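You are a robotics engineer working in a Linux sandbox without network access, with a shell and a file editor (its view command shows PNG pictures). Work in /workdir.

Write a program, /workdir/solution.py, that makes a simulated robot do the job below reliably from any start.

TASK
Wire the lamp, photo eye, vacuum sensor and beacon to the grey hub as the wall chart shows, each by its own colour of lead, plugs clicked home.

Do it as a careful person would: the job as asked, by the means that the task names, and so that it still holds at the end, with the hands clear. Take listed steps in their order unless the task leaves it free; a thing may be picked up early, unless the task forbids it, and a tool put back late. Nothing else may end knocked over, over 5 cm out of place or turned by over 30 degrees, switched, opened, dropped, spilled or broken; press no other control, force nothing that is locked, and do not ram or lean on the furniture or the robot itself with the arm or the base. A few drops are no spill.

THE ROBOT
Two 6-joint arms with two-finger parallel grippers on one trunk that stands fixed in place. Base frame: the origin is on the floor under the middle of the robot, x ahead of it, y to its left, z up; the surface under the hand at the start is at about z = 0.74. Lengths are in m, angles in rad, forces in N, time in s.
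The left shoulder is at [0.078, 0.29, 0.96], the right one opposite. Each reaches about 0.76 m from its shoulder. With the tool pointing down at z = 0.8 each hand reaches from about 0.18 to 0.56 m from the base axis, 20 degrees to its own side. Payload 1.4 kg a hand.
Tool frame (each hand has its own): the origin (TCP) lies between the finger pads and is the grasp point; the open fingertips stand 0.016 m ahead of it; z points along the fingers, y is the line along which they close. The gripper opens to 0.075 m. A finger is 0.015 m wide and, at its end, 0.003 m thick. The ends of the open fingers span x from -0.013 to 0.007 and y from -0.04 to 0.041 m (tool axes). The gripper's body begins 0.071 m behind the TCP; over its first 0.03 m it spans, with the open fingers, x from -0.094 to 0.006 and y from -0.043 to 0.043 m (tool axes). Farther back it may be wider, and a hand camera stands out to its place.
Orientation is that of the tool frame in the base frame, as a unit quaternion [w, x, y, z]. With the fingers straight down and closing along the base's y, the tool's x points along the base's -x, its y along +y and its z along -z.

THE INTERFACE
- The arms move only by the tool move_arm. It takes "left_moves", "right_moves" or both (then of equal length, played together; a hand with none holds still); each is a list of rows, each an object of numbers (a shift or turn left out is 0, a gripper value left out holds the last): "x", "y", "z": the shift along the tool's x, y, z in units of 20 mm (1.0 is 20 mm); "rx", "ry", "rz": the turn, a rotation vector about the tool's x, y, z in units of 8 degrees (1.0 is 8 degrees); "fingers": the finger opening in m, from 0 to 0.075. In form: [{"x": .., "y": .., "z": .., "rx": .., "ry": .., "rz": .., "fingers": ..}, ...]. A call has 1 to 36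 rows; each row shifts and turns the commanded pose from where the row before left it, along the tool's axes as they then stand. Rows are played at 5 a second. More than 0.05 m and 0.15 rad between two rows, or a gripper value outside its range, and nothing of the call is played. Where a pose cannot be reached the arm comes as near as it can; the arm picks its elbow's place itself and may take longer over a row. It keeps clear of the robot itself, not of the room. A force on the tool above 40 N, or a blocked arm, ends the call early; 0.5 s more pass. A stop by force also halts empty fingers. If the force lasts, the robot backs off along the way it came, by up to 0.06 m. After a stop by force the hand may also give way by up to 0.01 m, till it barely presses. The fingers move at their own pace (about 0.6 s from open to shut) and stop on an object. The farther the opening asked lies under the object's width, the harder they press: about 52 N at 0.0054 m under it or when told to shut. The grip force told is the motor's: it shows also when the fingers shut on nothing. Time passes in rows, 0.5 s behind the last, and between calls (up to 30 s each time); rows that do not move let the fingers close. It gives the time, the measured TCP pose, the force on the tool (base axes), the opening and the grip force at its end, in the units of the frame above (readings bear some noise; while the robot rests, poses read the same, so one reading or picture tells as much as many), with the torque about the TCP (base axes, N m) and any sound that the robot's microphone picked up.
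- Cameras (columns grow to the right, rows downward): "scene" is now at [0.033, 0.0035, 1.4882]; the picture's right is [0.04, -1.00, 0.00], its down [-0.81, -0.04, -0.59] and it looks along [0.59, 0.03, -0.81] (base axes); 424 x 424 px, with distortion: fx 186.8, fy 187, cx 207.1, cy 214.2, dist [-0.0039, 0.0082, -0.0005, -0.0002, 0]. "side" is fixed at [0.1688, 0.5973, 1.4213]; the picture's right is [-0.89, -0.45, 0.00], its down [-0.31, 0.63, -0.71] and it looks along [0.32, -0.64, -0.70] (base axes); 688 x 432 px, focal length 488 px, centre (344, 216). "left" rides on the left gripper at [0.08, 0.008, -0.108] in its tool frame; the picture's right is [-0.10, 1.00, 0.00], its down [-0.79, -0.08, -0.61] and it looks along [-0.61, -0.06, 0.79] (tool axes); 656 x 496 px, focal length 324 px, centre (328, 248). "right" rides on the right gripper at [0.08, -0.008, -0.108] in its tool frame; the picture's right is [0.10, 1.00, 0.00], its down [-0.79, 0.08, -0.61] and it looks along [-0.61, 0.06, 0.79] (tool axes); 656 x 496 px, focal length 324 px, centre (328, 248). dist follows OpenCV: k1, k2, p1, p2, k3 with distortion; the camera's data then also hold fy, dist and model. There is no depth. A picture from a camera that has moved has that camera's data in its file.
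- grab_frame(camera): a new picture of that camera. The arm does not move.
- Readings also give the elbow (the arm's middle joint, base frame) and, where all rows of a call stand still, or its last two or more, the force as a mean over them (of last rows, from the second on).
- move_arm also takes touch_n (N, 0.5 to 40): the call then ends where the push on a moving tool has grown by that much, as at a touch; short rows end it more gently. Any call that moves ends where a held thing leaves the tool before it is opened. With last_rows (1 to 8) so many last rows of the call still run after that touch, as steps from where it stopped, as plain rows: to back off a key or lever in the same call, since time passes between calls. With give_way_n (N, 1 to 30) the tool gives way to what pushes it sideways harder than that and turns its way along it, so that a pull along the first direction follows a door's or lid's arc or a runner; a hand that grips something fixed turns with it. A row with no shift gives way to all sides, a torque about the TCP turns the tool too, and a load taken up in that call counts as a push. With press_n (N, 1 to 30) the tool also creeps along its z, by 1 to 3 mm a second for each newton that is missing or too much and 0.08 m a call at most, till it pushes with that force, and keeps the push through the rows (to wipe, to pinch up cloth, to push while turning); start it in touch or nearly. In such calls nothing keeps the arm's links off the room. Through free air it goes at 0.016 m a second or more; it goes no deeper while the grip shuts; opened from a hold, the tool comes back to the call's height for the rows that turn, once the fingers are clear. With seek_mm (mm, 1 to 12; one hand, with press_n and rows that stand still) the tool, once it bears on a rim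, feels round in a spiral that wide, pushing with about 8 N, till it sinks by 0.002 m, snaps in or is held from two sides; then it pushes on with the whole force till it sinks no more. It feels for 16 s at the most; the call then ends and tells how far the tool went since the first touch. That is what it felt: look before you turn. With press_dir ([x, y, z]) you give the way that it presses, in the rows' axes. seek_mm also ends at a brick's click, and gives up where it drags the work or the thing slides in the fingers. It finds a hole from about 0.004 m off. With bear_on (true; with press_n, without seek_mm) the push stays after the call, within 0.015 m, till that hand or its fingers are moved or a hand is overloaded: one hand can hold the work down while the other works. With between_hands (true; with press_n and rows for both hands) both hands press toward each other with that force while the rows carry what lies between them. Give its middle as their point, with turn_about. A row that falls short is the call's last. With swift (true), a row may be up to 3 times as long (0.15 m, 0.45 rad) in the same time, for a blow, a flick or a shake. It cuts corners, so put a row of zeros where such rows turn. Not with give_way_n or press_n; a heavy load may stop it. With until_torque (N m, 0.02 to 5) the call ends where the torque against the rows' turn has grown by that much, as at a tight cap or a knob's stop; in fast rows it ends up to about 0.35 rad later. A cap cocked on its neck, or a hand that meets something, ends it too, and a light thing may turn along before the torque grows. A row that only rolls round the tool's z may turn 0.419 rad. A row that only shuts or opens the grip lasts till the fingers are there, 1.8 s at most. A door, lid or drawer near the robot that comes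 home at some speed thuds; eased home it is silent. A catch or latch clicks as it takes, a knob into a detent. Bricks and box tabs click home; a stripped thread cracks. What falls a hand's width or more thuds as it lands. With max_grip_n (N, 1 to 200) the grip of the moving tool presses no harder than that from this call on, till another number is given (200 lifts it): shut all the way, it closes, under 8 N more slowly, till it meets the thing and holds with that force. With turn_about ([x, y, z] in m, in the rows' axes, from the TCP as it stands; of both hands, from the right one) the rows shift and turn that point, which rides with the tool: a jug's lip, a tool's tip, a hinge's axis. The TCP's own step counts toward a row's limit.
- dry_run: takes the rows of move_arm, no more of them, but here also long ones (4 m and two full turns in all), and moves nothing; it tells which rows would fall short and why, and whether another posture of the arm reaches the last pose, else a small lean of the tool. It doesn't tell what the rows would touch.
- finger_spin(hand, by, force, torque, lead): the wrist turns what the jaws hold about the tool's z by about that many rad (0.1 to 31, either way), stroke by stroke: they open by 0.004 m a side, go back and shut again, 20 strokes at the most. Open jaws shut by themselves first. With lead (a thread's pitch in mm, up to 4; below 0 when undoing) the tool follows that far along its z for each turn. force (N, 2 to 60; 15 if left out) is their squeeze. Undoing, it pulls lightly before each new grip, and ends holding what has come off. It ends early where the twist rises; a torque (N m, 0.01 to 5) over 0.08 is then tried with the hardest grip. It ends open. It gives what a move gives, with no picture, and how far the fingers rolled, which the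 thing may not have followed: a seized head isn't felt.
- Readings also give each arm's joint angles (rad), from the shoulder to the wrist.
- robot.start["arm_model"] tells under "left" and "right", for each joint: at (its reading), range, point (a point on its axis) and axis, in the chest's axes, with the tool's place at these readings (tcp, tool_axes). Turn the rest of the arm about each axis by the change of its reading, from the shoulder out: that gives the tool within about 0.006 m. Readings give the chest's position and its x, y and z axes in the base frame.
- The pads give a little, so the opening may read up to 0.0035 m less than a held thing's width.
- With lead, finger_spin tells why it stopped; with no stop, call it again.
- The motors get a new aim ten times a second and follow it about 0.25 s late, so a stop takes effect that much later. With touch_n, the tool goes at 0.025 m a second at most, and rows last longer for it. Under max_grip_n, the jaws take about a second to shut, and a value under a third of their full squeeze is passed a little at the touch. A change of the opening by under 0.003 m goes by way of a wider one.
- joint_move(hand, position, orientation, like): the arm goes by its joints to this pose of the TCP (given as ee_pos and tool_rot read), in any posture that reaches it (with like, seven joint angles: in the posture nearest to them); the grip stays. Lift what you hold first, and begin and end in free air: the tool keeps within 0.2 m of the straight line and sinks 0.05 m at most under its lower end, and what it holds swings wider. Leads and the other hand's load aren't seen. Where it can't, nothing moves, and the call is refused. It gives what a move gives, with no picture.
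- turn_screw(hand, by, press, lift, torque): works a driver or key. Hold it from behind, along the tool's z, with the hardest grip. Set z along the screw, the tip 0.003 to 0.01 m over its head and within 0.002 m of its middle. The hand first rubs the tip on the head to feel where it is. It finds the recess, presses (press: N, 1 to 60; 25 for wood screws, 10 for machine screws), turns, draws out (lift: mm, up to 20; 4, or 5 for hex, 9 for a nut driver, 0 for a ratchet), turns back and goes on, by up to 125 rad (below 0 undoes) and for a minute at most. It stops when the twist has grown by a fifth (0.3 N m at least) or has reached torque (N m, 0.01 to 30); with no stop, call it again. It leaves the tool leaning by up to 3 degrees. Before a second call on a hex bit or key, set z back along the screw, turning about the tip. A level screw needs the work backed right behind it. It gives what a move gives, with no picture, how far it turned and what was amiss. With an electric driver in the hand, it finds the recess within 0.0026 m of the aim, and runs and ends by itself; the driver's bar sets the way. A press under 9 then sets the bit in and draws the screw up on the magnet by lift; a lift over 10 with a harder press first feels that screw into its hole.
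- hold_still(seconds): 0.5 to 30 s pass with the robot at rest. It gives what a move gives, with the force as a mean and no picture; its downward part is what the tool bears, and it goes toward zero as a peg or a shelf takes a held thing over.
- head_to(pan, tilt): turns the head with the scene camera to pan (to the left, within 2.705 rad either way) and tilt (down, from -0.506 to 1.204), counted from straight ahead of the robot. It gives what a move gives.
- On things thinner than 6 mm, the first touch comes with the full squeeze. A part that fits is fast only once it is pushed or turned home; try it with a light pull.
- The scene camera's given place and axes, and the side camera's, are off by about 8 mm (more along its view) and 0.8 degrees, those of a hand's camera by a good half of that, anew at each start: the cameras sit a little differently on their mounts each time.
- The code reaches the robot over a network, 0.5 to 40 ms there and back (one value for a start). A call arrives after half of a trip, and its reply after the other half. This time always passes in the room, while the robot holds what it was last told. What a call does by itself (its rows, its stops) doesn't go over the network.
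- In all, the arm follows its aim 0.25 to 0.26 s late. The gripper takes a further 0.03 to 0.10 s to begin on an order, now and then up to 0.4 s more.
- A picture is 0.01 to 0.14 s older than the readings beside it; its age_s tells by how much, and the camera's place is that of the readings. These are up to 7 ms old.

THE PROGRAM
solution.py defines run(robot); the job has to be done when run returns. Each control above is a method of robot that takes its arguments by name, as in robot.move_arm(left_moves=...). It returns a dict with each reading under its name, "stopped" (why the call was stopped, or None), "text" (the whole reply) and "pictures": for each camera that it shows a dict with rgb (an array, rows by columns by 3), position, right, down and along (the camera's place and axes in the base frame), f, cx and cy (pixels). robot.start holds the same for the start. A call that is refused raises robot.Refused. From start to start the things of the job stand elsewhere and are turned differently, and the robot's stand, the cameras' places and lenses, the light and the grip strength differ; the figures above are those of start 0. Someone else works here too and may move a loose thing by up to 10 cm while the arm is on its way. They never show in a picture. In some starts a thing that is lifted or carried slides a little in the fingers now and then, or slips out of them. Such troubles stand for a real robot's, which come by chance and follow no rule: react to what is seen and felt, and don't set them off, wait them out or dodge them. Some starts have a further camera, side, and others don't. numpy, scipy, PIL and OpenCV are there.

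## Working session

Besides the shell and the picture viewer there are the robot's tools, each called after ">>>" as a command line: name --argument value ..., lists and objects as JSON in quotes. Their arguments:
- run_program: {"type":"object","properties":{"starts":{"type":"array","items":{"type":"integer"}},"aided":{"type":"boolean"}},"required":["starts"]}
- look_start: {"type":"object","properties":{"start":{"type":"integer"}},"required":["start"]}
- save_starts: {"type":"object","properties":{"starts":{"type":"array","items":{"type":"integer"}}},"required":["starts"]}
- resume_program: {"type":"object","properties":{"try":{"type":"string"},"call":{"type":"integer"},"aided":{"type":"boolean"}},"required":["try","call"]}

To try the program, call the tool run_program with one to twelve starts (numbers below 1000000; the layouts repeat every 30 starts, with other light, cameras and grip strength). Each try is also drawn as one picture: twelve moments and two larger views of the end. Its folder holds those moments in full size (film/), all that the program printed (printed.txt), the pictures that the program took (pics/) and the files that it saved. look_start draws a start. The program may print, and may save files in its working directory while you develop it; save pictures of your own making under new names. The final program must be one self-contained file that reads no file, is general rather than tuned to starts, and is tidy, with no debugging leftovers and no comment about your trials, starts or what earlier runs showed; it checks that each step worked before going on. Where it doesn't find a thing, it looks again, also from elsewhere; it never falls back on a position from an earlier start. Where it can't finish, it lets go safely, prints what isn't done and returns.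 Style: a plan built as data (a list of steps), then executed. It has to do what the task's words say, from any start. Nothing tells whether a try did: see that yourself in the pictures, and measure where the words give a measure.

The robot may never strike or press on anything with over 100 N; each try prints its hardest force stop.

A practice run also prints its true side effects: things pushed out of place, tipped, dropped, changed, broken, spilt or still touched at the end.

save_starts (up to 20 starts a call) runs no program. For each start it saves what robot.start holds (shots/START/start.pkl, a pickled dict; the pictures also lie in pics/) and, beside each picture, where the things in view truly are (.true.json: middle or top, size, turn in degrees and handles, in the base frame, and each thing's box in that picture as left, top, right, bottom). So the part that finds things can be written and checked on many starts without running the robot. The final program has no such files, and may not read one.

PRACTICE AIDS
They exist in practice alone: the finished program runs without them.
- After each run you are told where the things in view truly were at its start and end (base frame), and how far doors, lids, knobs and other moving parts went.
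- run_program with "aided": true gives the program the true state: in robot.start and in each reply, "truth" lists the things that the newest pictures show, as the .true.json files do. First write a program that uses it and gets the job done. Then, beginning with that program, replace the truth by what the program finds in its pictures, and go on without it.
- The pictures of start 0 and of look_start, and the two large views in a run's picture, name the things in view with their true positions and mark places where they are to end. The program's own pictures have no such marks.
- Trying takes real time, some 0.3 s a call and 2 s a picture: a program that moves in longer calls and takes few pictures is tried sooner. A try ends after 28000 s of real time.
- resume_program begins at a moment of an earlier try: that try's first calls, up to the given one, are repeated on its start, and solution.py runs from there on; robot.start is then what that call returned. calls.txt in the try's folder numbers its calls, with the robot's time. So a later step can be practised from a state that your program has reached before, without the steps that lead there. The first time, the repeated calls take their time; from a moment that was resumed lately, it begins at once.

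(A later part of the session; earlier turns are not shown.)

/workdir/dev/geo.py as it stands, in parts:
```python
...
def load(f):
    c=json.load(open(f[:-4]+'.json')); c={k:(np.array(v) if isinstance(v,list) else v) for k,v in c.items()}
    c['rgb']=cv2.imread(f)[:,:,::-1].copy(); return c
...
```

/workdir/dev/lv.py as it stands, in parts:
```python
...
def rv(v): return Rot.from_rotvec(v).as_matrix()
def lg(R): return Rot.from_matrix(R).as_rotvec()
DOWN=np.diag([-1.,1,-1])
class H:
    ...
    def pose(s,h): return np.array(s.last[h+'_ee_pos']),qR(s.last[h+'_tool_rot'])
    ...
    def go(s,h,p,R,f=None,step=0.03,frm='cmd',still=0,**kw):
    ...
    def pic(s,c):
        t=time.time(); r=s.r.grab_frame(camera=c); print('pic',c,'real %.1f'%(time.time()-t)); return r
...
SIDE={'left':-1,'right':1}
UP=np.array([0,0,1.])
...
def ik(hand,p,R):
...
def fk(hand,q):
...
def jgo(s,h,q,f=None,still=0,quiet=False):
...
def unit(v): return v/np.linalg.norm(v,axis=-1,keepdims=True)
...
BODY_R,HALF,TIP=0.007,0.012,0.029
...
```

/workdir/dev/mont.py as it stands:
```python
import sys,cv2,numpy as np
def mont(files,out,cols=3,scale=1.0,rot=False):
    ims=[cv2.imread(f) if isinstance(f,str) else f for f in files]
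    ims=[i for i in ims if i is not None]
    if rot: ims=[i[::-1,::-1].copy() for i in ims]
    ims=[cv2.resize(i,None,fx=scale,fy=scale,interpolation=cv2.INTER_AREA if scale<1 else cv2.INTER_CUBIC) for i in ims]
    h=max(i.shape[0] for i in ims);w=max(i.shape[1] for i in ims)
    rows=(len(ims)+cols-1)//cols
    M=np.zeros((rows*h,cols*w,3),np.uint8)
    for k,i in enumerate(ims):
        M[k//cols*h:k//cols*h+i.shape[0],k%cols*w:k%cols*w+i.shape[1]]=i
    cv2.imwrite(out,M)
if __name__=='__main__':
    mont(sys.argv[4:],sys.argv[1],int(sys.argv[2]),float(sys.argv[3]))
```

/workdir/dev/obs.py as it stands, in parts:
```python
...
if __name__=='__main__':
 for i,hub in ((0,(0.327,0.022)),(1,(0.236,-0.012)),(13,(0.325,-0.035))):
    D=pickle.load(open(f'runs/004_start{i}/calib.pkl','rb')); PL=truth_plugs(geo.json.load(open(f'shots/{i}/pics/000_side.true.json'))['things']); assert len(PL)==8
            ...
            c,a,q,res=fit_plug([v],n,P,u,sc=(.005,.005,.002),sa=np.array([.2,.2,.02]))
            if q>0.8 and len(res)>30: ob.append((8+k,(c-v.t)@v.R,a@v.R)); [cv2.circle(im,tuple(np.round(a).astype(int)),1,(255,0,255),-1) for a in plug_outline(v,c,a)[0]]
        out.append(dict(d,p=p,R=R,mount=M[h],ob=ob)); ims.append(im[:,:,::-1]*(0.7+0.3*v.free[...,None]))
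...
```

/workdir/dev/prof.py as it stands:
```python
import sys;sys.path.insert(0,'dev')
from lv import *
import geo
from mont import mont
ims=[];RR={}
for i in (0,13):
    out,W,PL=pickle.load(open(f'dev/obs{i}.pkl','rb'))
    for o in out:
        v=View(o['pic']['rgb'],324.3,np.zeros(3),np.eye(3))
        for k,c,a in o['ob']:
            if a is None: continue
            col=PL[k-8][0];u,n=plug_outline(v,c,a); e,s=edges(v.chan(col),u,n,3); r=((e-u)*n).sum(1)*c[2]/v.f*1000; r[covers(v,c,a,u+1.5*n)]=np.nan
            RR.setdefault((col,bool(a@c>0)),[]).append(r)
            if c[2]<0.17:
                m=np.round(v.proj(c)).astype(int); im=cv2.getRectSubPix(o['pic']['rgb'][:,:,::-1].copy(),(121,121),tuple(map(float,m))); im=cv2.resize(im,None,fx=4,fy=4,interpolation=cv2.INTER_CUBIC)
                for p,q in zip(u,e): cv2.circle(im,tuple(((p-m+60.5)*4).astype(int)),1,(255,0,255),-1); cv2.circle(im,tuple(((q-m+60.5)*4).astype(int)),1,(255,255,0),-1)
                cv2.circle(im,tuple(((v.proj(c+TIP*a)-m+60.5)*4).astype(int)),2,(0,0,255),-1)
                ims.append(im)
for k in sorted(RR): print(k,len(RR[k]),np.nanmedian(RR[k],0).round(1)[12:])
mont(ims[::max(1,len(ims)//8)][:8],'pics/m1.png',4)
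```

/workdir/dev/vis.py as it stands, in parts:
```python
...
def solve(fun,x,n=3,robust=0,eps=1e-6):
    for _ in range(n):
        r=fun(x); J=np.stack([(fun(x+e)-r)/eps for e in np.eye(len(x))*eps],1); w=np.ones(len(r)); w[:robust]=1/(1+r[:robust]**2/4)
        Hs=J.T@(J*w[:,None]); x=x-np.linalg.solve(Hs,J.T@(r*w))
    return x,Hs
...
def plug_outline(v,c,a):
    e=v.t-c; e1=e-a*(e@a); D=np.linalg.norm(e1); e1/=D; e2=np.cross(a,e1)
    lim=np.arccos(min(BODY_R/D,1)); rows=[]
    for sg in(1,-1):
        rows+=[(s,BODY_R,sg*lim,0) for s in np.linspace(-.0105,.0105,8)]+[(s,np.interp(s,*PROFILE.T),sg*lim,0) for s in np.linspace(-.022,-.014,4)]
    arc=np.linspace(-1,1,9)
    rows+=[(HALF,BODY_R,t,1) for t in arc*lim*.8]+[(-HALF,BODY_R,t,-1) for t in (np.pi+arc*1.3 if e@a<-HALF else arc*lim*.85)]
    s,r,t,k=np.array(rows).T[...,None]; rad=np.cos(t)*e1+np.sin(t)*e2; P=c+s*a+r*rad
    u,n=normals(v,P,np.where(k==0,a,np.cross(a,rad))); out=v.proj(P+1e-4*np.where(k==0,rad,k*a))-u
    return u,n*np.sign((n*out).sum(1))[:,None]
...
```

View /workdir/pics/m1.png

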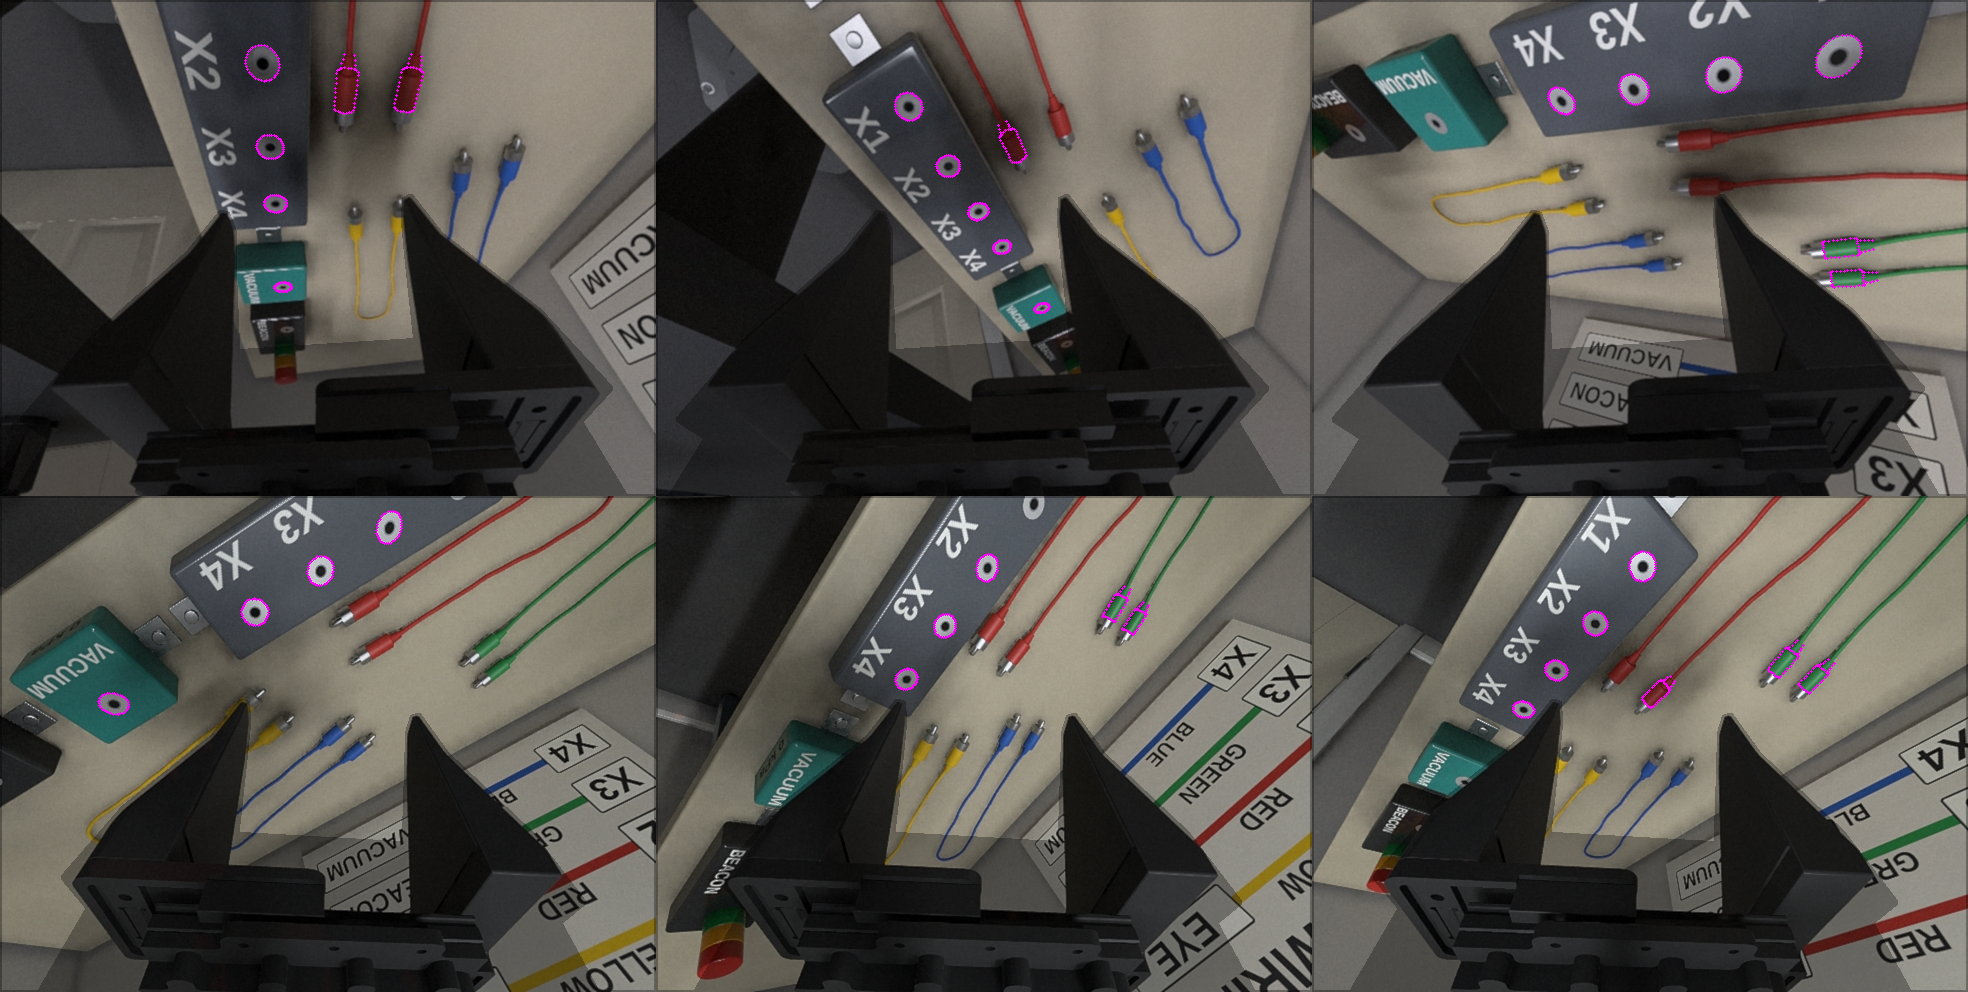

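```bash
cd /workdir; sed -i 's/^BODY_R,HALF,TIP=.*/BODY_R,HALF,TIP=0.0069,0.0112,0.0288/; s/^PROFILE=.*/PROFILE=np.array([[-0.035,.002],[-0.0231,.002],[-0.023,.0028],[-HALF-1e-4,.0044],[-HALF,BODY_R],[HALF,BODY_R]])/; s/np.linspace(-.0105,.0105,8)/np.linspace(-.009,.009,8)/; s/np.linspace(-.022,-.014,4)/np.linspace(-.021,-.014,4)/' dev/vis.py; cat dev/lib.py dev/vis.py > dev/lv.py; sed -i 's/(0.236,-0.012)/(0.236,-0.057)/; s/q>0.8 and len(res)>30/q>0.7 and len(res)>26/' dev/obs.py; python3 dev/obs.py;  sed -i 's/c\[2\]<0.17/c[2]<0.22/' dev/prof.py; python3 dev/prof.py 2>/dev/null
cat > dev/ba.py <<'E'
import sys;sys.path.insert(0,'dev')
from lv import *
from scipy.sparse import lil_matrix
for i in (0,1,13):
    out,W,PL=pickle.load(open(f'dev/obs{i}.pkl','rb')); out=[o for o in out if len(o['ob'])>=5]
    sW=np.array([[.01,.01,.01]]*8+[[.0006,.0006,.0003]]*8); W[8:,2]=0.7472
    def one(o,P,x):
        R=rv(x[3:])@o['R']; p=o['p']+x[:3]; t=p+R@o['mount'][0]; Rc=R@o['mount'][1]
        k=np.array([b[0] for b in o['ob']]); c=np.array([b[1] for b in o['ob']]); q=(P[k]-t)@Rc
        return np.r_[((q[:,:2]/q[:,2:]-c[:,:2]/c[:,2:])*324.3/np.where(k<8,.1,.3)[:,None]).ravel(),x/([.02]*3+[.1]*3)],k,c[:,2]/q[:,2]
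    def res(z):
        P=W+z[:48].reshape(16,3)
        return np.concatenate([z[:48]/sW.ravel()]+[one(o,P,z[48+6*j:54+6*j])[0] for j,o in enumerate(out)])
    z=np.zeros(48+6*len(out)); r=res(z); Sp=lil_matrix((len(r),len(z))); Sp[:,:48]=1; a=48
    for j,o in enumerate(out): n=2*len(o['ob'])+6; Sp[a:a+n,48+6*j:54+6*j]=1; a+=n
    from scipy.optimize._numdiff import approx_derivative
    for it in range(12):
        r=res(z);J=approx_derivative(res,z,method='2-point',abs_step=1e-7,sparsity=Sp).toarray(); w=1/(1+r*r/(9 if it>3 else 1e5)); Hs=J.T@(J*w[:,None]); z-=np.linalg.solve(Hs,J.T@(r*w))
    C=np.linalg.inv(Hs); P=W+z[:48].reshape(16,3); print(i,np.median(abs(r)),((P[:8]-P[2:6].mean(0))*1000).round(1).T,P[2:6].mean(0))
    ks=[];ra=[]
    for j,o in enumerate(out):
        o['x']=z[48+6*j:54+6*j]; o['C']=np.linalg.inv(Hs[48+6*j:54+6*j,48+6*j:54+6*j]); rr,k,d=one(o,P,o['x']); ks+=list(k);ra+=list(d); o['bad']=np.median(abs(rr))>1.5
    ks=np.array(ks);ra=np.array(ra);print('depth ratio ring',np.percentile(ra[ks<8],[10,50,90]),'plug',np.percentile(ra[ks>=8],[10,50,90]))
    if i==0:
        for o in out[:22]: print(o['hand'][0],(o['x'][:3]*1000).round(1),np.degrees(o['x'][3:]).round(2),'tool',(o['R'].T@o['x'][:3]*1000).round(1),np.degrees(o['R'].T@o['x'][3:]).round(2),np.degrees(np.sqrt(np.diag(o['C'])[3:].max())).round(2),o['bad'])
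    pickle.dump((out,P,PL),open(f'dev/ba{i}.pkl','wb'))
E
python3 dev/ba.py
```

```text
0 [(array([-0.0021,  0.0003,  0.0016]), np.float64(0.7594594594594595)), (array([ 0.0017, -0.0022, -0.0019]), np.float64(0.7702702702702703))]
[7, 9, 7, 11, 8, 11, 7, 9, 9, 8, 10, 11, 9, 9, 10, 11, 8, 9, 10, 10, 10, 10, 10, 14, 8, 8, 12, 7, 11, 14, 10, 10, 11, 8, 9, 12, 12, 11, 12, 13, 11, 12, 10, 9, 13, 7, 10, 11]
1 [(array([ 0.0027, -0.0027, -0.0061]), np.float64(0.7702702702702703)), (array([ 0.0073, -0.0026, -0.0074]), np.float64(0.754054054054054))]
[5, 6, 5, 7, 5, 5, 4, 3, 7, 7, 3, 7, 5, 7, 4, 8, 4, 6, 5, 6, 5, 5, 6, 5, 7, 3, 7, 2, 5, 4, 7, 7, 4, 7, 8, 5, 7, 7, 8, 7, 7, 8, 3, 5, 6, 7, 7, 6]
13 [(array([-0.0055,  0.0029,  0.0046]), np.float64(0.7594594594594595)), (array([ 0.0016, -0.0003, -0.0017]), np.float64(0.7648648648648648))]
[8, 6, 12, 13, 4, 9, 8, 11, 10, 8, 12, 5, 7, 9, 9, 8, 12, 7, 9, 10, 12, 9, 11, 8, 11, 11, 10, 14, 8, 9, 8, 11, 11, 8, 12, 10, 11, 9, 14, 8, 11, 10, 9, 13, 10, 7, 7, 13]
('blue', False) 117 [-0.4 -0.4 -0.3 -0.3 -0.3 -0.2  0.   0.4 -0.2 -0.2  0.   0.8  0.1 -0.2 -0.2 -0.1  0.  -0.  -0.1  0.1  0.5 -0.5 -0.1  0.4  nan  nan  nan  0.3 -0.2 -0.5]
('blue', True) 22 [-0.1 -0.1 -0.1 -0.1 -0.1 -0.2 -0.1 -0.1 -0.3 -0.3 -0.2 -0.3 -0.5 -0.2 -0.   0.1  0.1  0.   0.  -0.1 -0.2 -0.6 -0.1  0.4  nan  nan  nan -0.1 -0.1 -0.4]
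('green', False) 82 [-0.1 -0.1 -0.1 -0.1 -0.1 -0.1  0.   0.1 -0.2 -0.1  0.   0.5  0.5  0.1  0.  -0.2 -0.2  0.2  0.1 -0.1  0.1 -0.5 -0.2  0.3  1.2  nan  0.7  0.5 -0.2 -0.5]
('green', True) 36 [ 0.1  0.1  0.1  0.1  0.1  0.1  0.   0.  -0.2  0.   0.   0.  -0.2  0.1  0.  -0.1 -0.2  0.1  0.2 -0.  -0.3 -0.4  0.   0.4  nan  nan  nan  0.7 -0.  -0.5]
('red', False) 100 [-0.3 -0.3 -0.3 -0.3 -0.3 -0.2 -0.1  0.1 -0.3 -0.2 -0.1  0.2  0.3 -0.  -0.1  0.   0.   0.  -0.  -0.2 -0.  -0.4 -0.1  0.3  1.   nan  0.9  0.3 -0.1 -0.5]
('red', True) 57 [-0.1 -0.1 -0.1 -0.1 -0.1 -0.1 -0.1 -0.1 -0.3 -0.2 -0.2 -0.1 -0.3 -0.1  0.  -0.  -0.1 -0.   0.1 -0.  -0.3 -0.7 -0.3  0.3  nan  nan  nan  0.2 -0.4 -0.7]
('yellow', False) 97 [-0.5 -0.5 -0.5 -0.4 -0.4 -0.3 -0.1  0.2 -0.3 -0.2 -0.1  0.3 -0.2 -0.3 -0.2  0.1  0.3  0.3 -0.1 -0.1  0.1 -0.5 -0.1  0.3  nan  nan  nan  0.3 -0.2 -0.5]
('yellow', True) 27 [-0.2 -0.3 -0.2 -0.3 -0.3 -0.3 -0.2 -0.2 -0.4 -0.3 -0.3 -0.3 -0.3 -0.2 -0.1  0.   0.3  0.1 -0.1 -0.3 -0.5 -0.6 -0.2  0.3  nan  nan  nan  0.2 -0.3 -0.5]
0 0.24406028557471815 [[  -0.5   -0.3   -0.1   -0.     0.1    0.1    0.2    0.3]
 [ 298.6  184.    74.6   24.8  -24.9  -74.6 -188.6 -305.4]
 [   8.4    8.3    0.1    0.    -0.    -0.1    3.9   -2.2]] [0.3255 0.0199 0.7728]
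depth ratio ring [0.9807 0.9929 1.0045] plug [0.9731 0.9821 0.9984]
l [-2.6 -0.1 -0.8] [-0.16  0.07 -2.76] tool [0.4 2.6 0.2] [-0.55  0.86  2.57] 0.15 False
l [ 0.8 -1.7  3.6] [-1.61 -2.27 -1.39] tool [ 3.7 -0.3 -1.6] [0.61 1.11 2.84] 0.16 False
l [-0.9  2.6 -0.3] [-1.19 -0.41 -2.14] tool [-1.1  2.4 -0.7] [0.29 1.03 2.25] 0.14 False
l [ 1.4 -0.6 -2.7] [-0.58  0.68 -2.75] tool [-0.3  1.1  2.9] [ 1.41 -0.52  2.48] 0.09 False
l [ 2.8  0.9 -4.8] [ 0.08  2.13 -2.4 ] tool [1.2 1.9 5.1] [ 1.83 -0.73  2.53] 0.15 False
l [ 1.7 -1.  -1.2] [-2.02 -1.11 -2.26] tool [-1.9  0.3  1.1] [ 1.38 -0.53  2.86] 0.09 False
l [-2.1 -0.9  0.5] [-1.4  -0.56 -2.57] tool [ 2.   1.3 -0.1] [0.37 1.31 2.65] 0.15 False
l [-1.8 -0.  -0.2] [-0.59 -0.61 -2.4 ] tool [0.1 1.8 0.1] [-0.36  0.66  2.44] 0.17 False
l [ 0.6 -2.1  3.2] [-1.81 -2.45 -1.38] tool [ 3.7 -0.2 -1.3] [1.02 1.32 2.89] 0.15 False
l [ 2.2 -0.3 -1.5] [ 0.11 -0.39 -2.83] tool [-0.3  1.6  2.1] [ 1.36 -0.05  2.51] 0.07 False
l [ 1.7 -0.9 -4.3] [-1.09  1.59 -2.24] tool [-1.3  1.7  4.2] [ 1.32 -1.14  2.38] 0.13 False
l [-1.5  0.5 -0.5] [-0.87 -1.16 -2.51] tool [1.  1.3 0. ] [0.71 0.9  2.66] 0.06 False
l [ 0.9 -1.7 -2.6] [-0.18  0.87 -2.78] tool [-0.9  1.   2.9] [ 1.03 -0.97  2.55] 0.1 False
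l [ 2.5  0.3 -4.3] [ 1.54  2.23 -2.53] tool [-0.   0.1  5. ] [ 1.96 -0.51  3.11] 0.06 False
l [-0.1  0.4 -3.8] [-0.53  1.73 -2.9 ] tool [ 0.5 -0.5  3.8] [1.71 0.35 2.94] 0.13 False
l [-0.   3.8 -4.4] [ 0.77  1.04 -2.95] tool [0.5 4.5 3.6] [-0.08  1.46  2.87] 0.07 False
l [ 2.7  1.  -2.4] [-0.77  0.69 -2.91] tool [0.7 3.3 1.7] [1.7  0.06 2.58] 0.08 False
l [ 2.7  1.  -4.9] [ 1.25  1.5  -2.9 ] tool [2.  0.4 5.4] [ 1.95 -0.23  2.89] 0.07 False
l [ 0.8 -1.2  1.3] [-2.04 -1.83 -1.94] tool [ 0.4 -1.8 -0.7] [1.66 0.33 2.9 ] 0.09 False
l [-2.5  1.4 -3.6] [ 0.51  1.52 -2.73] tool [0.6 3.6 2.8] [-1.13  0.95  2.81] 0.09 False
l [ 3.3  2.1 -5. ] [ 0.82  2.81 -1.82] tool [-0.1  1.   6.3] [1.97 0.59 2.77] 0.09 False
l [ 0.8  1.9 -4. ] [ 0.55  2.33 -2.87] tool [1.3 0.4 4.3] [1.77 0.79 3.2 ] 0.09 False
1 0.22951255831828843 [[ -13.5  -20.9   -2.5   10.1    9.3  -16.9  -16.7  -16.7]
 [ 249.5  159.2   63.2   36.9    0.2 -100.3 -214.3 -332.5]
 [ -23.   -36.1   -6.    27.7   25.2  -46.9  -42.3  -48.6]] [ 0.242  -0.0064  0.8201]
depth ratio ring [0.9528 0.9942 1.4477] plug [0.9688 0.9861 1.0045]
13 0.23081009466301275 [[   1.     0.6    0.3    0.1   -0.1   -0.3   -0.7   -1.4]
 [ 298.6  184.1   74.7   24.9  -24.9  -74.7 -189.1 -306.1]
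 [   7.     7.4   -0.3   -0.1    0.1    0.3    4.8   -0.5]] [ 0.3253 -0.0296  0.7729]
depth ratio ring [0.9732 0.9856 0.9974] plug [0.9772 0.9938 1.0105]
```

```bash
cd /workdir; sed -i 's/(0.236,-0.057)/(0.236,-0.025)/; s/(0.327,0.022)/(0.3255,0.02)/; s/(0.325,-0.035)/(0.325,-0.03)/; s/S=np.array(\[\[hub.*/S=np.array([[hub[0],hub[1]+y,z] for y,z in zip((.3,.185,.075,.025,-.025,-.075,-.19,-.307),(.78,.78,.772,.772,.772,.772,.776,.77))])/' dev/obs.py; python3 dev/obs.py >/dev/null; python3 dev/ba.py | grep -v '^l'
cat > dev/em.py <<'E'
import sys;sys.path.insert(0,'dev')
from lv import *
def axes(h,q):
    p,R,(S,E,F,W,_)=fk(h,q); J=np.zeros((6,6))
    for j in range(6):
        p2,R2,_=fk(h,q+1e-6*np.eye(6)[j]); J[:,j]=np.r_[p2-p,lg(R2@R.T)]/1e-6
    G=p+R@[-0.035,0,-0.10]; pts=[((S+E)/2,1.0,1),(E,0.4,1),((E+F)/2,0.7,2),(F,0.3,2),(W,0.4,3),(G,0.9,5)]
    org=[S,S,E,F,W,W]; tau=np.array([sum(np.cross(c-org[j],-9.81*m*UP)@J[3:,j] for c,m,k in pts if k>=j) for j in range(6)])
    return J,tau
def jq(o): return np.delete(o['read'][o['hand']+'_joint angles'],2)
if __name__=='__main__':
 for i in (0,1,13):
  out,P,PL=pickle.load(open(f'dev/ba{i}.pkl','rb'))
  for h in SIDE:
    O=[o for o in out if o['hand']==h and not o['bad']]
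    for name in ('off','off+g','off+g+tool','off+g+tool+sg','off+g+tool+dir'):
        A=[];b=[];Ws=[]
        for o in O:
            q=ik(h,o['p'],o['R']); J,tau=axes(h,q); T=np.kron(np.eye(2),o['R']); cols=[J*.03]
            if '+g' in name: cols.append((J*tau)[:,1:]*.02)
            if 'tool' in name: cols.append(T*([.002]*3+[.01]*3))
            if 'sg' in name: cols.append((J*np.tanh(tau/0.05))[:,3:]*.01)
            if 'dir' in name: cols.append(J*np.tanh((ik(h,*o['cmd'])-q)/0.003)*.01)
            A.append(np.hstack(cols));b.append(o['x']);Ws.append(np.linalg.cholesky(np.linalg.inv(o['C']+np.diag([.0004**2]*3+[.002**2]*3))).T)
        WA=np.vstack([w@a for w,a in zip(Ws,A)]);Wb=np.concatenate([w@a for w,a in zip(Ws,b)]); x=np.linalg.solve(WA.T@WA+np.eye(WA.shape[1]),WA.T@Wb)
        r=np.array([c-a@x for a,c in zip(A,b)]); print(i,h,name.ljust(15),(r[:,:3].std(0)*1000).round(2),np.degrees(r[:,3:].std(0)).round(2), *((np.degrees(x[:6]*.03).round(1),np.degrees(x[6:11]*.02).round(2),(x[11:14]*2).round(1),np.degrees(x[14:]*.01).round(2)) if 'sg' in name else ()))
E
python3 dev/em.py
```

```text
0 0.2104535839701443 [[  -0.5   -0.3   -0.1   -0.     0.     0.1    0.2    0.3]
 [ 297.8  183.9   74.5   24.8  -24.9  -74.5 -188.6 -305.8]
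 [   8.5    8.2    0.1    0.    -0.    -0.     4.    -2.1]] [0.3255 0.02   0.7725]
depth ratio ring [0.981  0.9943 1.0045] plug [0.9846 0.9962 1.0119]
1 0.2896292434652675 [[  -0.2   -0.1   -0.    -0.     0.     0.     0.    -0.2]
 [ 298.6  184.1   74.6   24.9  -24.9  -74.6 -188.9 -307.1]
 [   7.9    8.    -0.    -0.    -0.     0.1    4.4   -1.7]] [ 0.2254 -0.0296  0.7731]
depth ratio ring [0.9679 0.985  1.0021] plug [0.9613 0.9764 0.9927]
13 0.20628093422121002 [[   1.     0.6    0.3    0.1   -0.1   -0.3   -0.7   -1.1]
 [ 298.5  184.1   74.6   24.9  -24.9  -74.7 -189.1 -306.8]
 [   7.2    7.6   -0.2   -0.1    0.1    0.2    4.7   -1.1]] [ 0.3254 -0.0295  0.7727]
depth ratio ring [0.9714 0.9847 0.9939] plug [0.9912 1.0016 1.0142]
0 left off             [0.75 1.44 0.87] [0.22 0.33 0.16]
0 left off+g           [0.86 1.28 0.78] [0.22 0.3  0.16]
0 left off+g+tool      [0.72 0.87 0.85] [0.16 0.15 0.16]
0 left off+g+tool+sg   [0.63 0.82 0.82] [0.16 0.15 0.16] [-0.7 -0.  -1.   0.6 -1.5 -3. ] [ 0.03  0.13  0.31 -0.51  0.21] [-0.1 -0.2  3.6] [ 0.15 -0.02  0.35  0.19  0.21  0.08]
0 left off+g+tool+dir  [0.63 0.74 0.79] [0.16 0.14 0.08]
0 right off             [1.2  0.87 0.52] [0.25 0.21 0.18]
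0 right off+g           [0.95 0.89 0.38] [0.16 0.26 0.18]
0 right off+g+tool      [0.94 0.67 0.39] [0.16 0.2  0.18]
0 right off+g+tool+sg   [0.86 0.7  0.39] [0.16 0.21 0.17] [-0.9 -0.6  0.3  0.3 -1.6  0.3] [ 0.04  0.03  0.03  0.28 -0.11] [-0.1  0.6  1.2] [-0.25 -0.02 -0.    0.14  0.06  0.17]
0 right off+g+tool+dir  [0.86 0.4  0.28] [0.14 0.22 0.1 ]
1 left off             [1.67 3.7  2.4 ] [0.27 0.41 0.22]
1 left off+g           [1.13 2.7  1.8 ] [0.46 0.31 0.24]
1 left off+g+tool      [1.02 2.02 1.7 ] [0.37 0.26 0.22]
1 left off+g+tool+sg   [0.99 2.   1.7 ] [0.37 0.27 0.22] [-0.   1.9 -4.4  3.6  4.1 -2.3] [-0.02  0.5   1.47 -1.99  0.14] [-1.2 -0.1  6.6] [-0.18  0.1   0.27  0.01  0.15  0.  ]
1 left off+g+tool+dir  [0.94 1.75 1.66] [0.35 0.25 0.19]
1 right off             [1.49 2.98 2.39] [0.52 0.59 0.19]
1 right off+g           [1.69 2.52 1.14] [0.74 0.39 0.18]
1 right off+g+tool      [1.6  2.38 1.15] [0.7  0.32 0.22]
1 right off+g+tool+sg   [1.57 2.4  1.11] [0.69 0.33 0.22] [-2.4  2.5 -5.3  5.3 -0.3  0.4] [-0.08  0.55  0.02 -0.1  -0.15] [ 0.8 -1.1  2.6] [-0.46 -0.09  0.11  0.15 -0.18  0.11]
1 right off+g+tool+dir  [1.73 2.32 1.13] [0.68 0.35 0.17]
13 left off             [1.05 1.79 0.82] [0.19 0.2  0.2 ]
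13 left off+g           [0.95 1.49 0.63] [0.24 0.16 0.2 ]
13 left off+g+tool      [0.95 1.2  0.55] [0.22 0.15 0.18]
13 left off+g+tool+sg   [0.9  1.2  0.56] [0.21 0.15 0.17] [-0.3  0.  -1.1  0.7  0.8  0.2] [ 0.01  0.22  0.46 -0.45 -0.09] [-0.1 -0.4  2.7] [0.19 0.05 0.01 0.13 0.11 0.08]
13 left off+g+tool+dir  [0.68 0.85 0.46] [0.21 0.15 0.09]
13 right off             [1.28 0.8  1.59] [0.28 0.45 0.18]
13 right off+g           [1.35 0.78 0.69] [0.32 0.36 0.18]
13 right off+g+tool      [1.23 0.79 0.74] [0.3  0.32 0.18]
13 right off+g+tool+sg   [1.22 0.82 0.75] [0.31 0.31 0.17] [ 1.4 -1.9  0.8 -1.4  1.9 -0.7] [ 0.17 -0.08  0.97 -0.22  0.22] [ 0.4 -0.6  0.4] [-0.1  -0.32 -0.03 -0.06  0.12  0.41]
13 right off+g+tool+dir  [1.18 0.72 0.72] [0.32 0.3  0.12]
```

```bash
cd /workdir; sed -i 's/(0.236,-0.025)/(0.2254,-0.0296)/' dev/obs.py; python3 dev/obs.py | sed -n 4p; python3 dev/ba.py >/dev/null
cat > dev/em2.py <<'E'
import sys;sys.path.insert(0,'dev')
from lv import *
from em import axes
for i in (0,1,13):
  out,P,PL=pickle.load(open(f'dev/ba{i}.pkl','rb'))
  out=[o for o in out if not o['bad']]
  _,W,_=pickle.load(open(f'dev/obs{i}.pkl','rb')); W[8:,2]=0.7472
  for o in out:
      o['q']=ik(o['hand'],o['p'],o['R']); o['tau']=axes(o['hand'],o['q'])[1]; o['dir']=np.tanh((ik(o['hand'],*o['cmd'])-o['q'])/0.003)
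      o['k']=np.array([b[0] for b in o['ob']]); c=np.array([b[1] for b in o['ob']]); o['uv']=c[:,:2]/c[:,2:]
  for name in ('g','g f','g f tool','g f tool dir'):
    e=1e-9; on=lambda k,v:np.array(v)*(1 if k in name.split() else e)
    sg=np.r_[[.03]*6,on('g',[.02]*6),on('tool',[.002]*3+[.01]*3),on('f',[.03,.03,.01,.01]),on('dir',[.005]*6)]
    n=len(sg); sW=np.array([[.01,.01,.01]]*8+[[.0006,.0006,.0003]]*8).ravel()
    def res(z):
        Pz=W+(z[:48]*sW).reshape(16,3); r=[]
        for j,h in enumerate(SIDE):
            x=z[48+j*n:48+j*n+n]*sg; O=[o for o in out if o['hand']==h]
            q=np.array([o['q']+x[:6]+x[6:12]*o['tau']+x[22:]*o['dir'] for o in O]); p,R,_=fk(h,q); p=p+R@x[12:15]; R=R@rv(x[15:18])
            for o,p_,R_ in zip(O,p,R):
                c=(Pz[o['k']]-p_-R_@o['mount'][0])@(R_@o['mount'][1]); u=c[:,:2]/c[:,2:]; u=u*(1+x[18]+x[19]*(u*u).sum(1,keepdims=True))+x[20:22]
                r.append(((u-o['uv'])*324.3/0.5).ravel())
        return np.concatenate(r+[z])
    z=np.zeros(48+2*n); z,_=solve(res,z,3,eps=1e-4); z,_=solve(res,z,4,-len(z),eps=1e-4); r=res(z)[:-len(z)]*.5
    print(i,name,'px',np.percentile(abs(r),[50,68,95]))
    if 'dir' in name:
        print(((W+(z[:48]*sW).reshape(16,3))[:8]*1000).round(1).T)
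        for j in (0,1): x=z[48+j*n:48+j*n+n]*sg; print('  ',np.degrees(x[:6]).round(1),np.degrees(x[7:12]).round(2),(x[12:15]*1000).round(1),np.degrees(x[15:18]).round(2),x[18:22],np.degrees(x[22:]).round(2))
E
python3 dev/em2.py
```

```text
[7, 10, 6, 11, 6, 8, 8, 10, 13, 12, 7, 9, 12, 8, 6, 11, 10, 9, 12, 12, 10, 9, 11, 9, 11, 9, 12, 9, 13, 8, 7, 12, 9, 13, 13, 8, 9, 9, 13, 12, 13, 12, 9, 9, 12, 9, 13, 13]
0 g px [0.5228 0.8484 2.4489]
0 g f px [0.4048 0.639  2.1343]
0 g f tool px [0.3733 0.6148 2.0891]
0 g f tool dir px [0.265  0.4444 1.1027]
[[ 324.3  324.1  323.9  323.8  323.8  323.7  323.5  323.8]
 [ 320.3  205.8   95.7   45.6   -4.4  -54.3 -169.2 -285.7]
 [ 780.3  780.6  773.1  773.3  773.6  773.9  778.5  774.3]]
   [-0.9  0.   0.1  0.4 -2.  -3.3] [ 0.05 -0.05  0.72  0.22 -0.29] [ 0.7 -0.  -1.4] [ 0.09 -0.2   0.37] [ 0.0006  0.0003 -0.0002  0.002 ] [-0.18 -0.06 -0.   -0.   -0.02 -0.05]
   [-0.7 -0.9  0.7  0.7 -1.6  0.6] [ 0.11 -0.13  0.67  0.87  0.86] [-0.1  0.3 -0.2] [-0.03 -0.02  0.05] [-0.0027  0.0003 -0.0016 -0.0011] [-0.12 -0.07 -0.02 -0.01  0.01 -0.09]
1 g px [0.7953 1.2058 3.1582]
1 g f px [0.7045 1.1026 2.5947]
1 g f tool px [0.6963 1.0553 2.4958]
1 g f tool dir px [0.5433 0.8658 2.1193]
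[[ 221.8  221.4  221.1  220.9  220.7  220.7  220.9  221.9]
 [ 274.6  157.7   46.1   -4.5  -54.9 -105.2 -222.9 -323.2]
 [ 778.6  779.5  772.9  773.5  774.2  774.7  777.2  781.8]]
   [-0.2  2.1 -2.5  2.6  3.6 -2.4] [-0.06  0.31  0.73 -1.08  1.28] [ 2.6 -0.9  0.2] [-0.28  0.35  0.33] [-0.0008  0.0088  0.0006 -0.0087] [-0.18 -0.03 -0.02 -0.12  0.01  0.01]
   [-2.   1.3 -1.5  5.   0.1  1. ] [ 0.01 -0.12  1.29 -1.08  2.36] [ 1.6 -0.1 -0.8] [-0.26 -0.06  0.12] [ 0.0001 -0.0034 -0.0021  0.0011] [-0.09 -0.12 -0.07 -0.04 -0.08 -0.16]
13 g px [0.5601 0.9128 2.272 ]
13 g f px [0.5161 0.838  2.3085]
13 g f tool px [0.5335 0.8402 2.1783]
13 g f tool dir px [0.3445 0.537  1.27  ]
[[ 322.   323.4  324.   324.4  324.8  325.2  326.1  326.3]
 [ 272.3  155.2   44.9   -5.4  -55.7 -105.9 -220.8 -336.8]
 [ 780.5  781.   772.8  772.9  773.   773.2  778.   773.6]]
   [-0.4  0.   0.3  0.8  0.5  0.7] [ 0.02 -0.09  0.59 -0.05  0.44] [ 1.   0.7 -0.3] [-0.1   0.05 -0.12] [ 0.0036  0.001   0.0045 -0.0008] [-0.17 -0.04 -0.01 -0.02  0.01 -0.08]
   [ 1.  -1.   0.2 -1.6  1.5 -1.6] [0.09 0.09 0.12 0.16 2.24] [ 0.9  0.4 -4.1] [-0.3  -0.25 -0.21] [0.0001 0.0017 0.0039 0.0004] [-0.14 -0.03  0.01  0.01 -0.04 -0.06]
```

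```bash
cd /workdir; cat > dev/exp.py <<'E'
def axes(h,q):
    p,R,(S,E,F,W,_)=fk(h,q); J=np.zeros((6,6))
    for j in range(6):
        p2,R2,_=fk(h,q+1e-6*np.eye(6)[j]); J[:,j]=np.r_[p2-p,lg(R2@R.T)]/1e-6
    G=p+R@[-0.035,0,-0.10]; pts=[((S+E)/2,1.0,1),(E,0.4,1),((E+F)/2,0.7,2),(F,0.3,2),(W,0.4,3),(G,0.9,5)]
    org=[S,S,E,F,W,W]; tau=np.array([sum(np.cross(c-org[j],-9.81*m*UP)@J[3:,j] for c,m,k in pts if k>=j) for j in range(6)])
    return J,tau
PAR={'left':([-0.9,0,.1,.4,-2,-3.3],[0,.05,-.05,.72,.22,-.29],[.7,0,-1.4]),'right':([-.7,-.9,.7,.7,-1.6,.6],[0,.11,-.13,.67,.87,.86],[-.1,.3,-.2])}
def truepose(h,p,R):
    q=ik(h,p,R); o,g,t=PAR[h]; p,R,_=fk(h,q+np.radians(o+g*axes(h,q)[1])); return p+R@t/1000,R
def readq(h,p,R):
    o,g,t=PAR[h]; q=ik(h,p-R@t/1000,R); return q-np.radians(o+g*axes(h,q)[1])
def pickR(u,a):
    a=np.radians(a); z=u*np.cos(a)-UP*abs(np.sin(a)); x=(u-z*np.cos(a))/np.sin(a); return np.stack([x,np.cross(z,x),z],1)
def insR(phi,a):
    phi=np.radians(phi);b=np.array([np.cos(phi),np.sin(phi),0]);a=np.radians(a); z=-UP*np.cos(a)-b*abs(np.sin(a)); x=(-UP-z*np.cos(a))/np.sin(a); return np.stack([x,np.cross(z,x),z],1)
import sys
sys.stdout=open('log.txt','w',buffering=1)
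def lin(h,k,p,R,**kw): return h.go(k,*fk(k,readq(k,p,R))[:2],**kw)
def settle(h,k,p,R,n=3):
    pr,Rr,_=fk(k,readq(k,p,R))
    for i in range(n):
        pm,Rm=h.pose(k)
        if np.linalg.norm(pm-pr)<0.0006: break
        h.go(k,h.cmd[k][0]+0.8*(pr-pm),rv(0.8*lg(Rr@Rm.T))@h.cmd[k][1],still=1)
def tr(r,col='red'): 
    T=[t for t in r['truth'] if t['name']==col+' plug']; print([{k:v for k,v in t.items() if k not in('name','size','box')} for t in T]); return T
E
cat dev/lv.py dev/exp.py > solution.py; cat >> solution.py <<'E'
def run(robot):
    h=H(robot); k='left'
    Ro=rv([0,0,np.radians(70)])@rv([0,-0.55,0])@DOWN
    h.jgo('right',ik('right',np.array([0.36,-0.06,0.85]),Ro),f=0.075)
    u=unit(np.array([-0.04,-1,0])); c=np.array([0.44,0.127,0.747])-0.003*u; R=pickR(u,-50); g=np.array([0.0,0,0.0115])
    p=c-R@g
    h.jgo(k,readq(k,p+[0,0,.1],R),f=0.03); lin(h,k,p+[0,0,.02],R); settle(h,k,p+[0,0,.02],R); h.pic(k); h.pic('right')
    r=h.go(k,h.cmd[k][0]-[0,0,.035],h.cmd[k][1],step=0.004,touch_n=4); print(r['text'][:200], truepose(k,*h.pose(k))[0]-p); h.pic(k); h.pic('right')
    r=h.go(k,*h.cmd[k],f=0.0,still=2); print(r['text'][:400]); tr(h.pic(k))
    h.go(k,h.cmd[k][0]+[0,0,.1],h.cmd[k][1]); tr(h.pic(k)); h.pic('right'); h.pic('side')
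    R2=insR(55,-50); s=np.array([0.324,0.0456,0.773]); p2=s+[0,0,TIP+0.03]-R2@g
    print(readq(k,p2,R2)); h.jgo(k,readq(k,p2+[0,0,.05],R2)); lin(h,k,p2,R2); settle(h,k,p2,R2)
    tr(h.pic(k)); h.pic('right'); h.pic('side')
    print(repr(h.cmd))
E
```

```text
(no output)
```

>>> run_program --starts '[0]' --aided true

```text
start 0: the program ran to its end; ended at 24 s after 25 calls; force stops 0; side effects: red lead a is still touched; red lead is still touched; picture: runs/005_start0/film.png
truly, at the start (base frame, m): yellow lead middle [0.437, -0.152, 0.742]; yellow plug middle [0.427, -0.017, 0.747], turned -3.0 degrees; yellow plug middle [0.386, -0.027, 0.747], turned -89.0 degrees; red lead middle [0.425, 0.261, 0.742]; red plug middle [0.44, 0.127, 0.747], turned 157.0 degrees; red plug middle [0.399, 0.129, 0.747], turned 15.0 degrees; green lead middle [0.567, 0.21, 0.742]; green plug middle [0.526, 0.081, 0.747], turned 146.0 degrees; green plug middle [0.488, 0.1, 0.747], turned -4.0 degrees; blue lead middle [0.552, -0.124, 0.742]; blue plug middle [0.518, 0.007, 0.747], turned 11.0 degrees; blue plug middle [0.479, -0.01, 0.747], turned -145.0 degrees
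truly, at the end (base frame, m): yellow lead middle [0.437, -0.152, 0.742]; yellow plug middle [0.427, -0.017, 0.747], turned -3.0 degrees; yellow plug middle [0.386, -0.027, 0.747], turned -89.0 degrees; red lead middle [0.349, 0.152, 0.838]; red plug middle [0.325, 0.044, 0.831], turned 56.0 degrees; red plug middle [0.361, 0.085, 0.747], turned -174.0 degrees; green lead middle [0.567, 0.21, 0.742]; green plug middle [0.526, 0.081, 0.747], turned 146.0 degrees; green plug middle [0.488, 0.1, 0.747], turned -4.0 degrees; blue lead middle [0.552, -0.124, 0.742]; blue plug middle [0.518, 0.007, 0.747], turned 11.0 degrees; blue plug middle [0.479, -0.01, 0.747], turned -145.0 degrees
```

```bash
cd /workdir; d=$(ls -d runs/* | tail -1); cat $d/log.txt; python3 dev/mont.py pics/m1.png 4 0.75 $(ls $d/pics/*.png | grep -v 000_)
```

```text
jgo right 10 [ 0.3629 -0.0613  0.8555] err [ 2.9 -1.3  5.5] [ 0.15 -0.37 -1.02] None
jgo left 13 [0.4393 0.1338 0.8605] err [ 0.2 -0.8  5. ] [ 0.77 -0.42  0.24] None
go left 3 t 6.9 real 1.4 p [0.4439 0.1336 0.7817] err [ 4.0916 -0.7679  5.8046] [ 0.6  -0.55  0.21] F [-0.3, -0.6, 0.6] w 0.0304 q [0.253, 0.67, 0.0, 1.798, 0.489, 0.937, -1.257] None []
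go left 2 t 7.8 real 0.8 p [0.4393 0.1341 0.7756] err [ 2.7649 -0.8823  4.3484] [ 0.39 -0.4   0.1 ] F [-0.7, -0.6, 1.0] w 0.0304 q [0.25, 0.679, 0.0, 1.817, 0.473, 0.922, -1.264] None []
go left 2 t 8.8 real 0.7 p [0.439  0.1342 0.775 ] err [ 2.0583 -0.9966  3.5121] [ 0.39 -0.3   0.01] F [-0.6, -0.3, 0.5] w 0.0304 q [0.25, 0.679, 0.0, 1.817, 0.471, 0.922, -1.265] None []
go left 2 t 9.7 real 0.7 p [0.4392 0.1345 0.7752] err [ 1.6116 -0.8309  2.9958] [ 0.49 -0.31 -0.11] F [-0.7, -1.0, -0.4] w 0.0304 q [0.248, 0.679, 0.0, 1.817, 0.473, 0.922, -1.265] None []
pic left real 0.9
pic right real 1.4
go left 9 t 12.1 real 1.8 p [0.44   0.134  0.7557] err [ 2.4116 -1.3309 18.4958] [ 0.05 -0.18  0.02] F [0.9, -0.7, 0.9] w 0.0304 q [0.248, 0.731, 0.0, 1.822, 0.415, 0.916, -1.265] stopped in row 8 (left hand): the force on the tool changed by as much as was asked; the commanded pose now lies on the row's line, as far along as the tool got []
time: 12.1
left_ee_pos: [0.44, 0.134, 0.7557]
left_tool_rot: [0.228, 0.667, 0.667, -0.24]
left_force: [0.9, -0.7, 0.9]
left_wrist_torque: [0.03, 0.04, 0.0]
left_width: 0.0304
left_grip_force: 0.1
left [-0.0001 -0.0003 -0.0003]
pic left real 0.9
pic right real 0.6
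go left 3 t 13.5 real 1.6 p [0.4383 0.1341 0.7555] err [ 0.7116 -1.2309 18.2958] [0.05 0.18 0.06] F [0.7, 0.1, 0.8] w 0.0128 q [0.246, 0.73, 0.0, 1.826, 0.417, 0.915, -1.264] None []
time: 13.5
left_ee_pos: [0.4383, 0.1341, 0.7555]
left_tool_rot: [0.226, 0.666, 0.668, -0.242]
left_force: [0.7, 0.1, 0.8]
left_mean force: [0.99, -0.33, 0.34]
left_wrist_torque: [0.05, 0.03, 0.03]
left_width: 0.0128
left_grip_force: 52.2
left_joint angles: [0.246, 0.73, 0.0, 1.826, 0.417, 0.915, -1.264]
left_elbow: [0.2501, 0.2523, 1.157]
right_ee_pos: [0.3626, -0.0613, 0.8551]
right_tool_rot: [0.
pic left real 0.7
[{'centre': [0.44, 0.127, 0.747], 'yaw': 10.0, 'tilt': 90, 'foot_top_z': [0.74, 0.755]}, {'centre': [0.399, 0.129, 0.747], 'yaw': 15.0, 'tilt': 90, 'foot_top_z': [0.74, 0.755]}]
go left 4 t 14.9 real 2.1 p [0.4344 0.1358 0.8469] err [-3.1884  0.4691  9.6958] [ 0.23  1.18 -0.03] F [-0.7, -0.3, -1.2] w 0.0128 q [0.244, 0.534, 0.0, 1.726, 0.733, 0.913, -1.265] None []
pic left real 0.7
[{'centre': [0.435, 0.128, 0.838], 'yaw': -1.0, 'tilt': 90, 'foot_top_z': [0.831, 0.846]}, {'centre': [0.396, 0.129, 0.747], 'yaw': 177.0, 'tilt': 90, 'foot_top_z': [0.738, 0.756]}]
pic right real 0.8
pic side real 0.6
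[0.3389 0.7906 1.7179 0.9506 0.7789 1.197 ]
jgo left 20 [0.3268 0.052  0.9025] err [ 0.1  2.3 17.3] [ 0.43 -0.88 -0.55] None
go left 2 t 20.6 real 2.1 p [0.3298 0.0508 0.8557] err [ 2.6577  1.2468 20.3845] [ 0.21 -0.98 -0.21] F [-0.7, 0.2, 0.6] w 0.0128 q [0.337, 0.737, 0.0, 1.703, 1.005, 0.791, 1.194] None []
go left 2 t 21.6 real 1.8 p [0.327  0.0501 0.8389] err [ 1.9839  1.5442 19.8921] [ 0.18 -0.84 -0.09] F [0.3, 0.0, 0.5] w 0.0128 q [0.339, 0.78, 0.0, 1.719, 0.96, 0.78, 1.199] None []
go left 2 t 22.5 real 1.8 p [0.3264 0.0501 0.8356] err [ 1.2701  1.9816 19.4597] [ 0.34 -0.64  0.01] F [-0.6, 0.8, 0.3] w 0.0128 q [0.339, 0.789, 0.0, 1.719, 0.955, 0.78, 1.199] None []
go left 2 t 23.5 real 2.0 p [0.3268 0.0491 0.8356] err [ 1.0763  1.419  19.6872] [ 0.31 -0.74  0.07] F [-0.7, -0.6, 0.7] w 0.0128 q [0.342, 0.787, 0.0, 1.719, 0.949, 0.778, 1.201] None []
pic left real 0.8
[{'centre': [0.325, 0.044, 0.831], 'yaw': 56.0, 'tilt': 2, 'foot_top_z': [0.805, 0.857]}, {'centre': [0.361, 0.085, 0.747], 'yaw': -174.0, 'tilt': 90, 'foot_top_z': [0.737, 0.757]}]
pic right real 0.8
pic side real 0.7
{'left': (array([0.3257, 0.0477, 0.8159]), array([[-0.3405, -0.8249, -0.4513],
       [-0.5664,  0.5631, -0.6018],
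       [ 0.7505,  0.0507, -0.6589]])), 'right': (array([ 0.36, -0.06,  0.85]), array([[-0.2916, -0.9397,  0.1788],
       [-0.8011,  0.342 ,  0.4912],
       [-0.5227,  0.    , -0.8525]]))}
```

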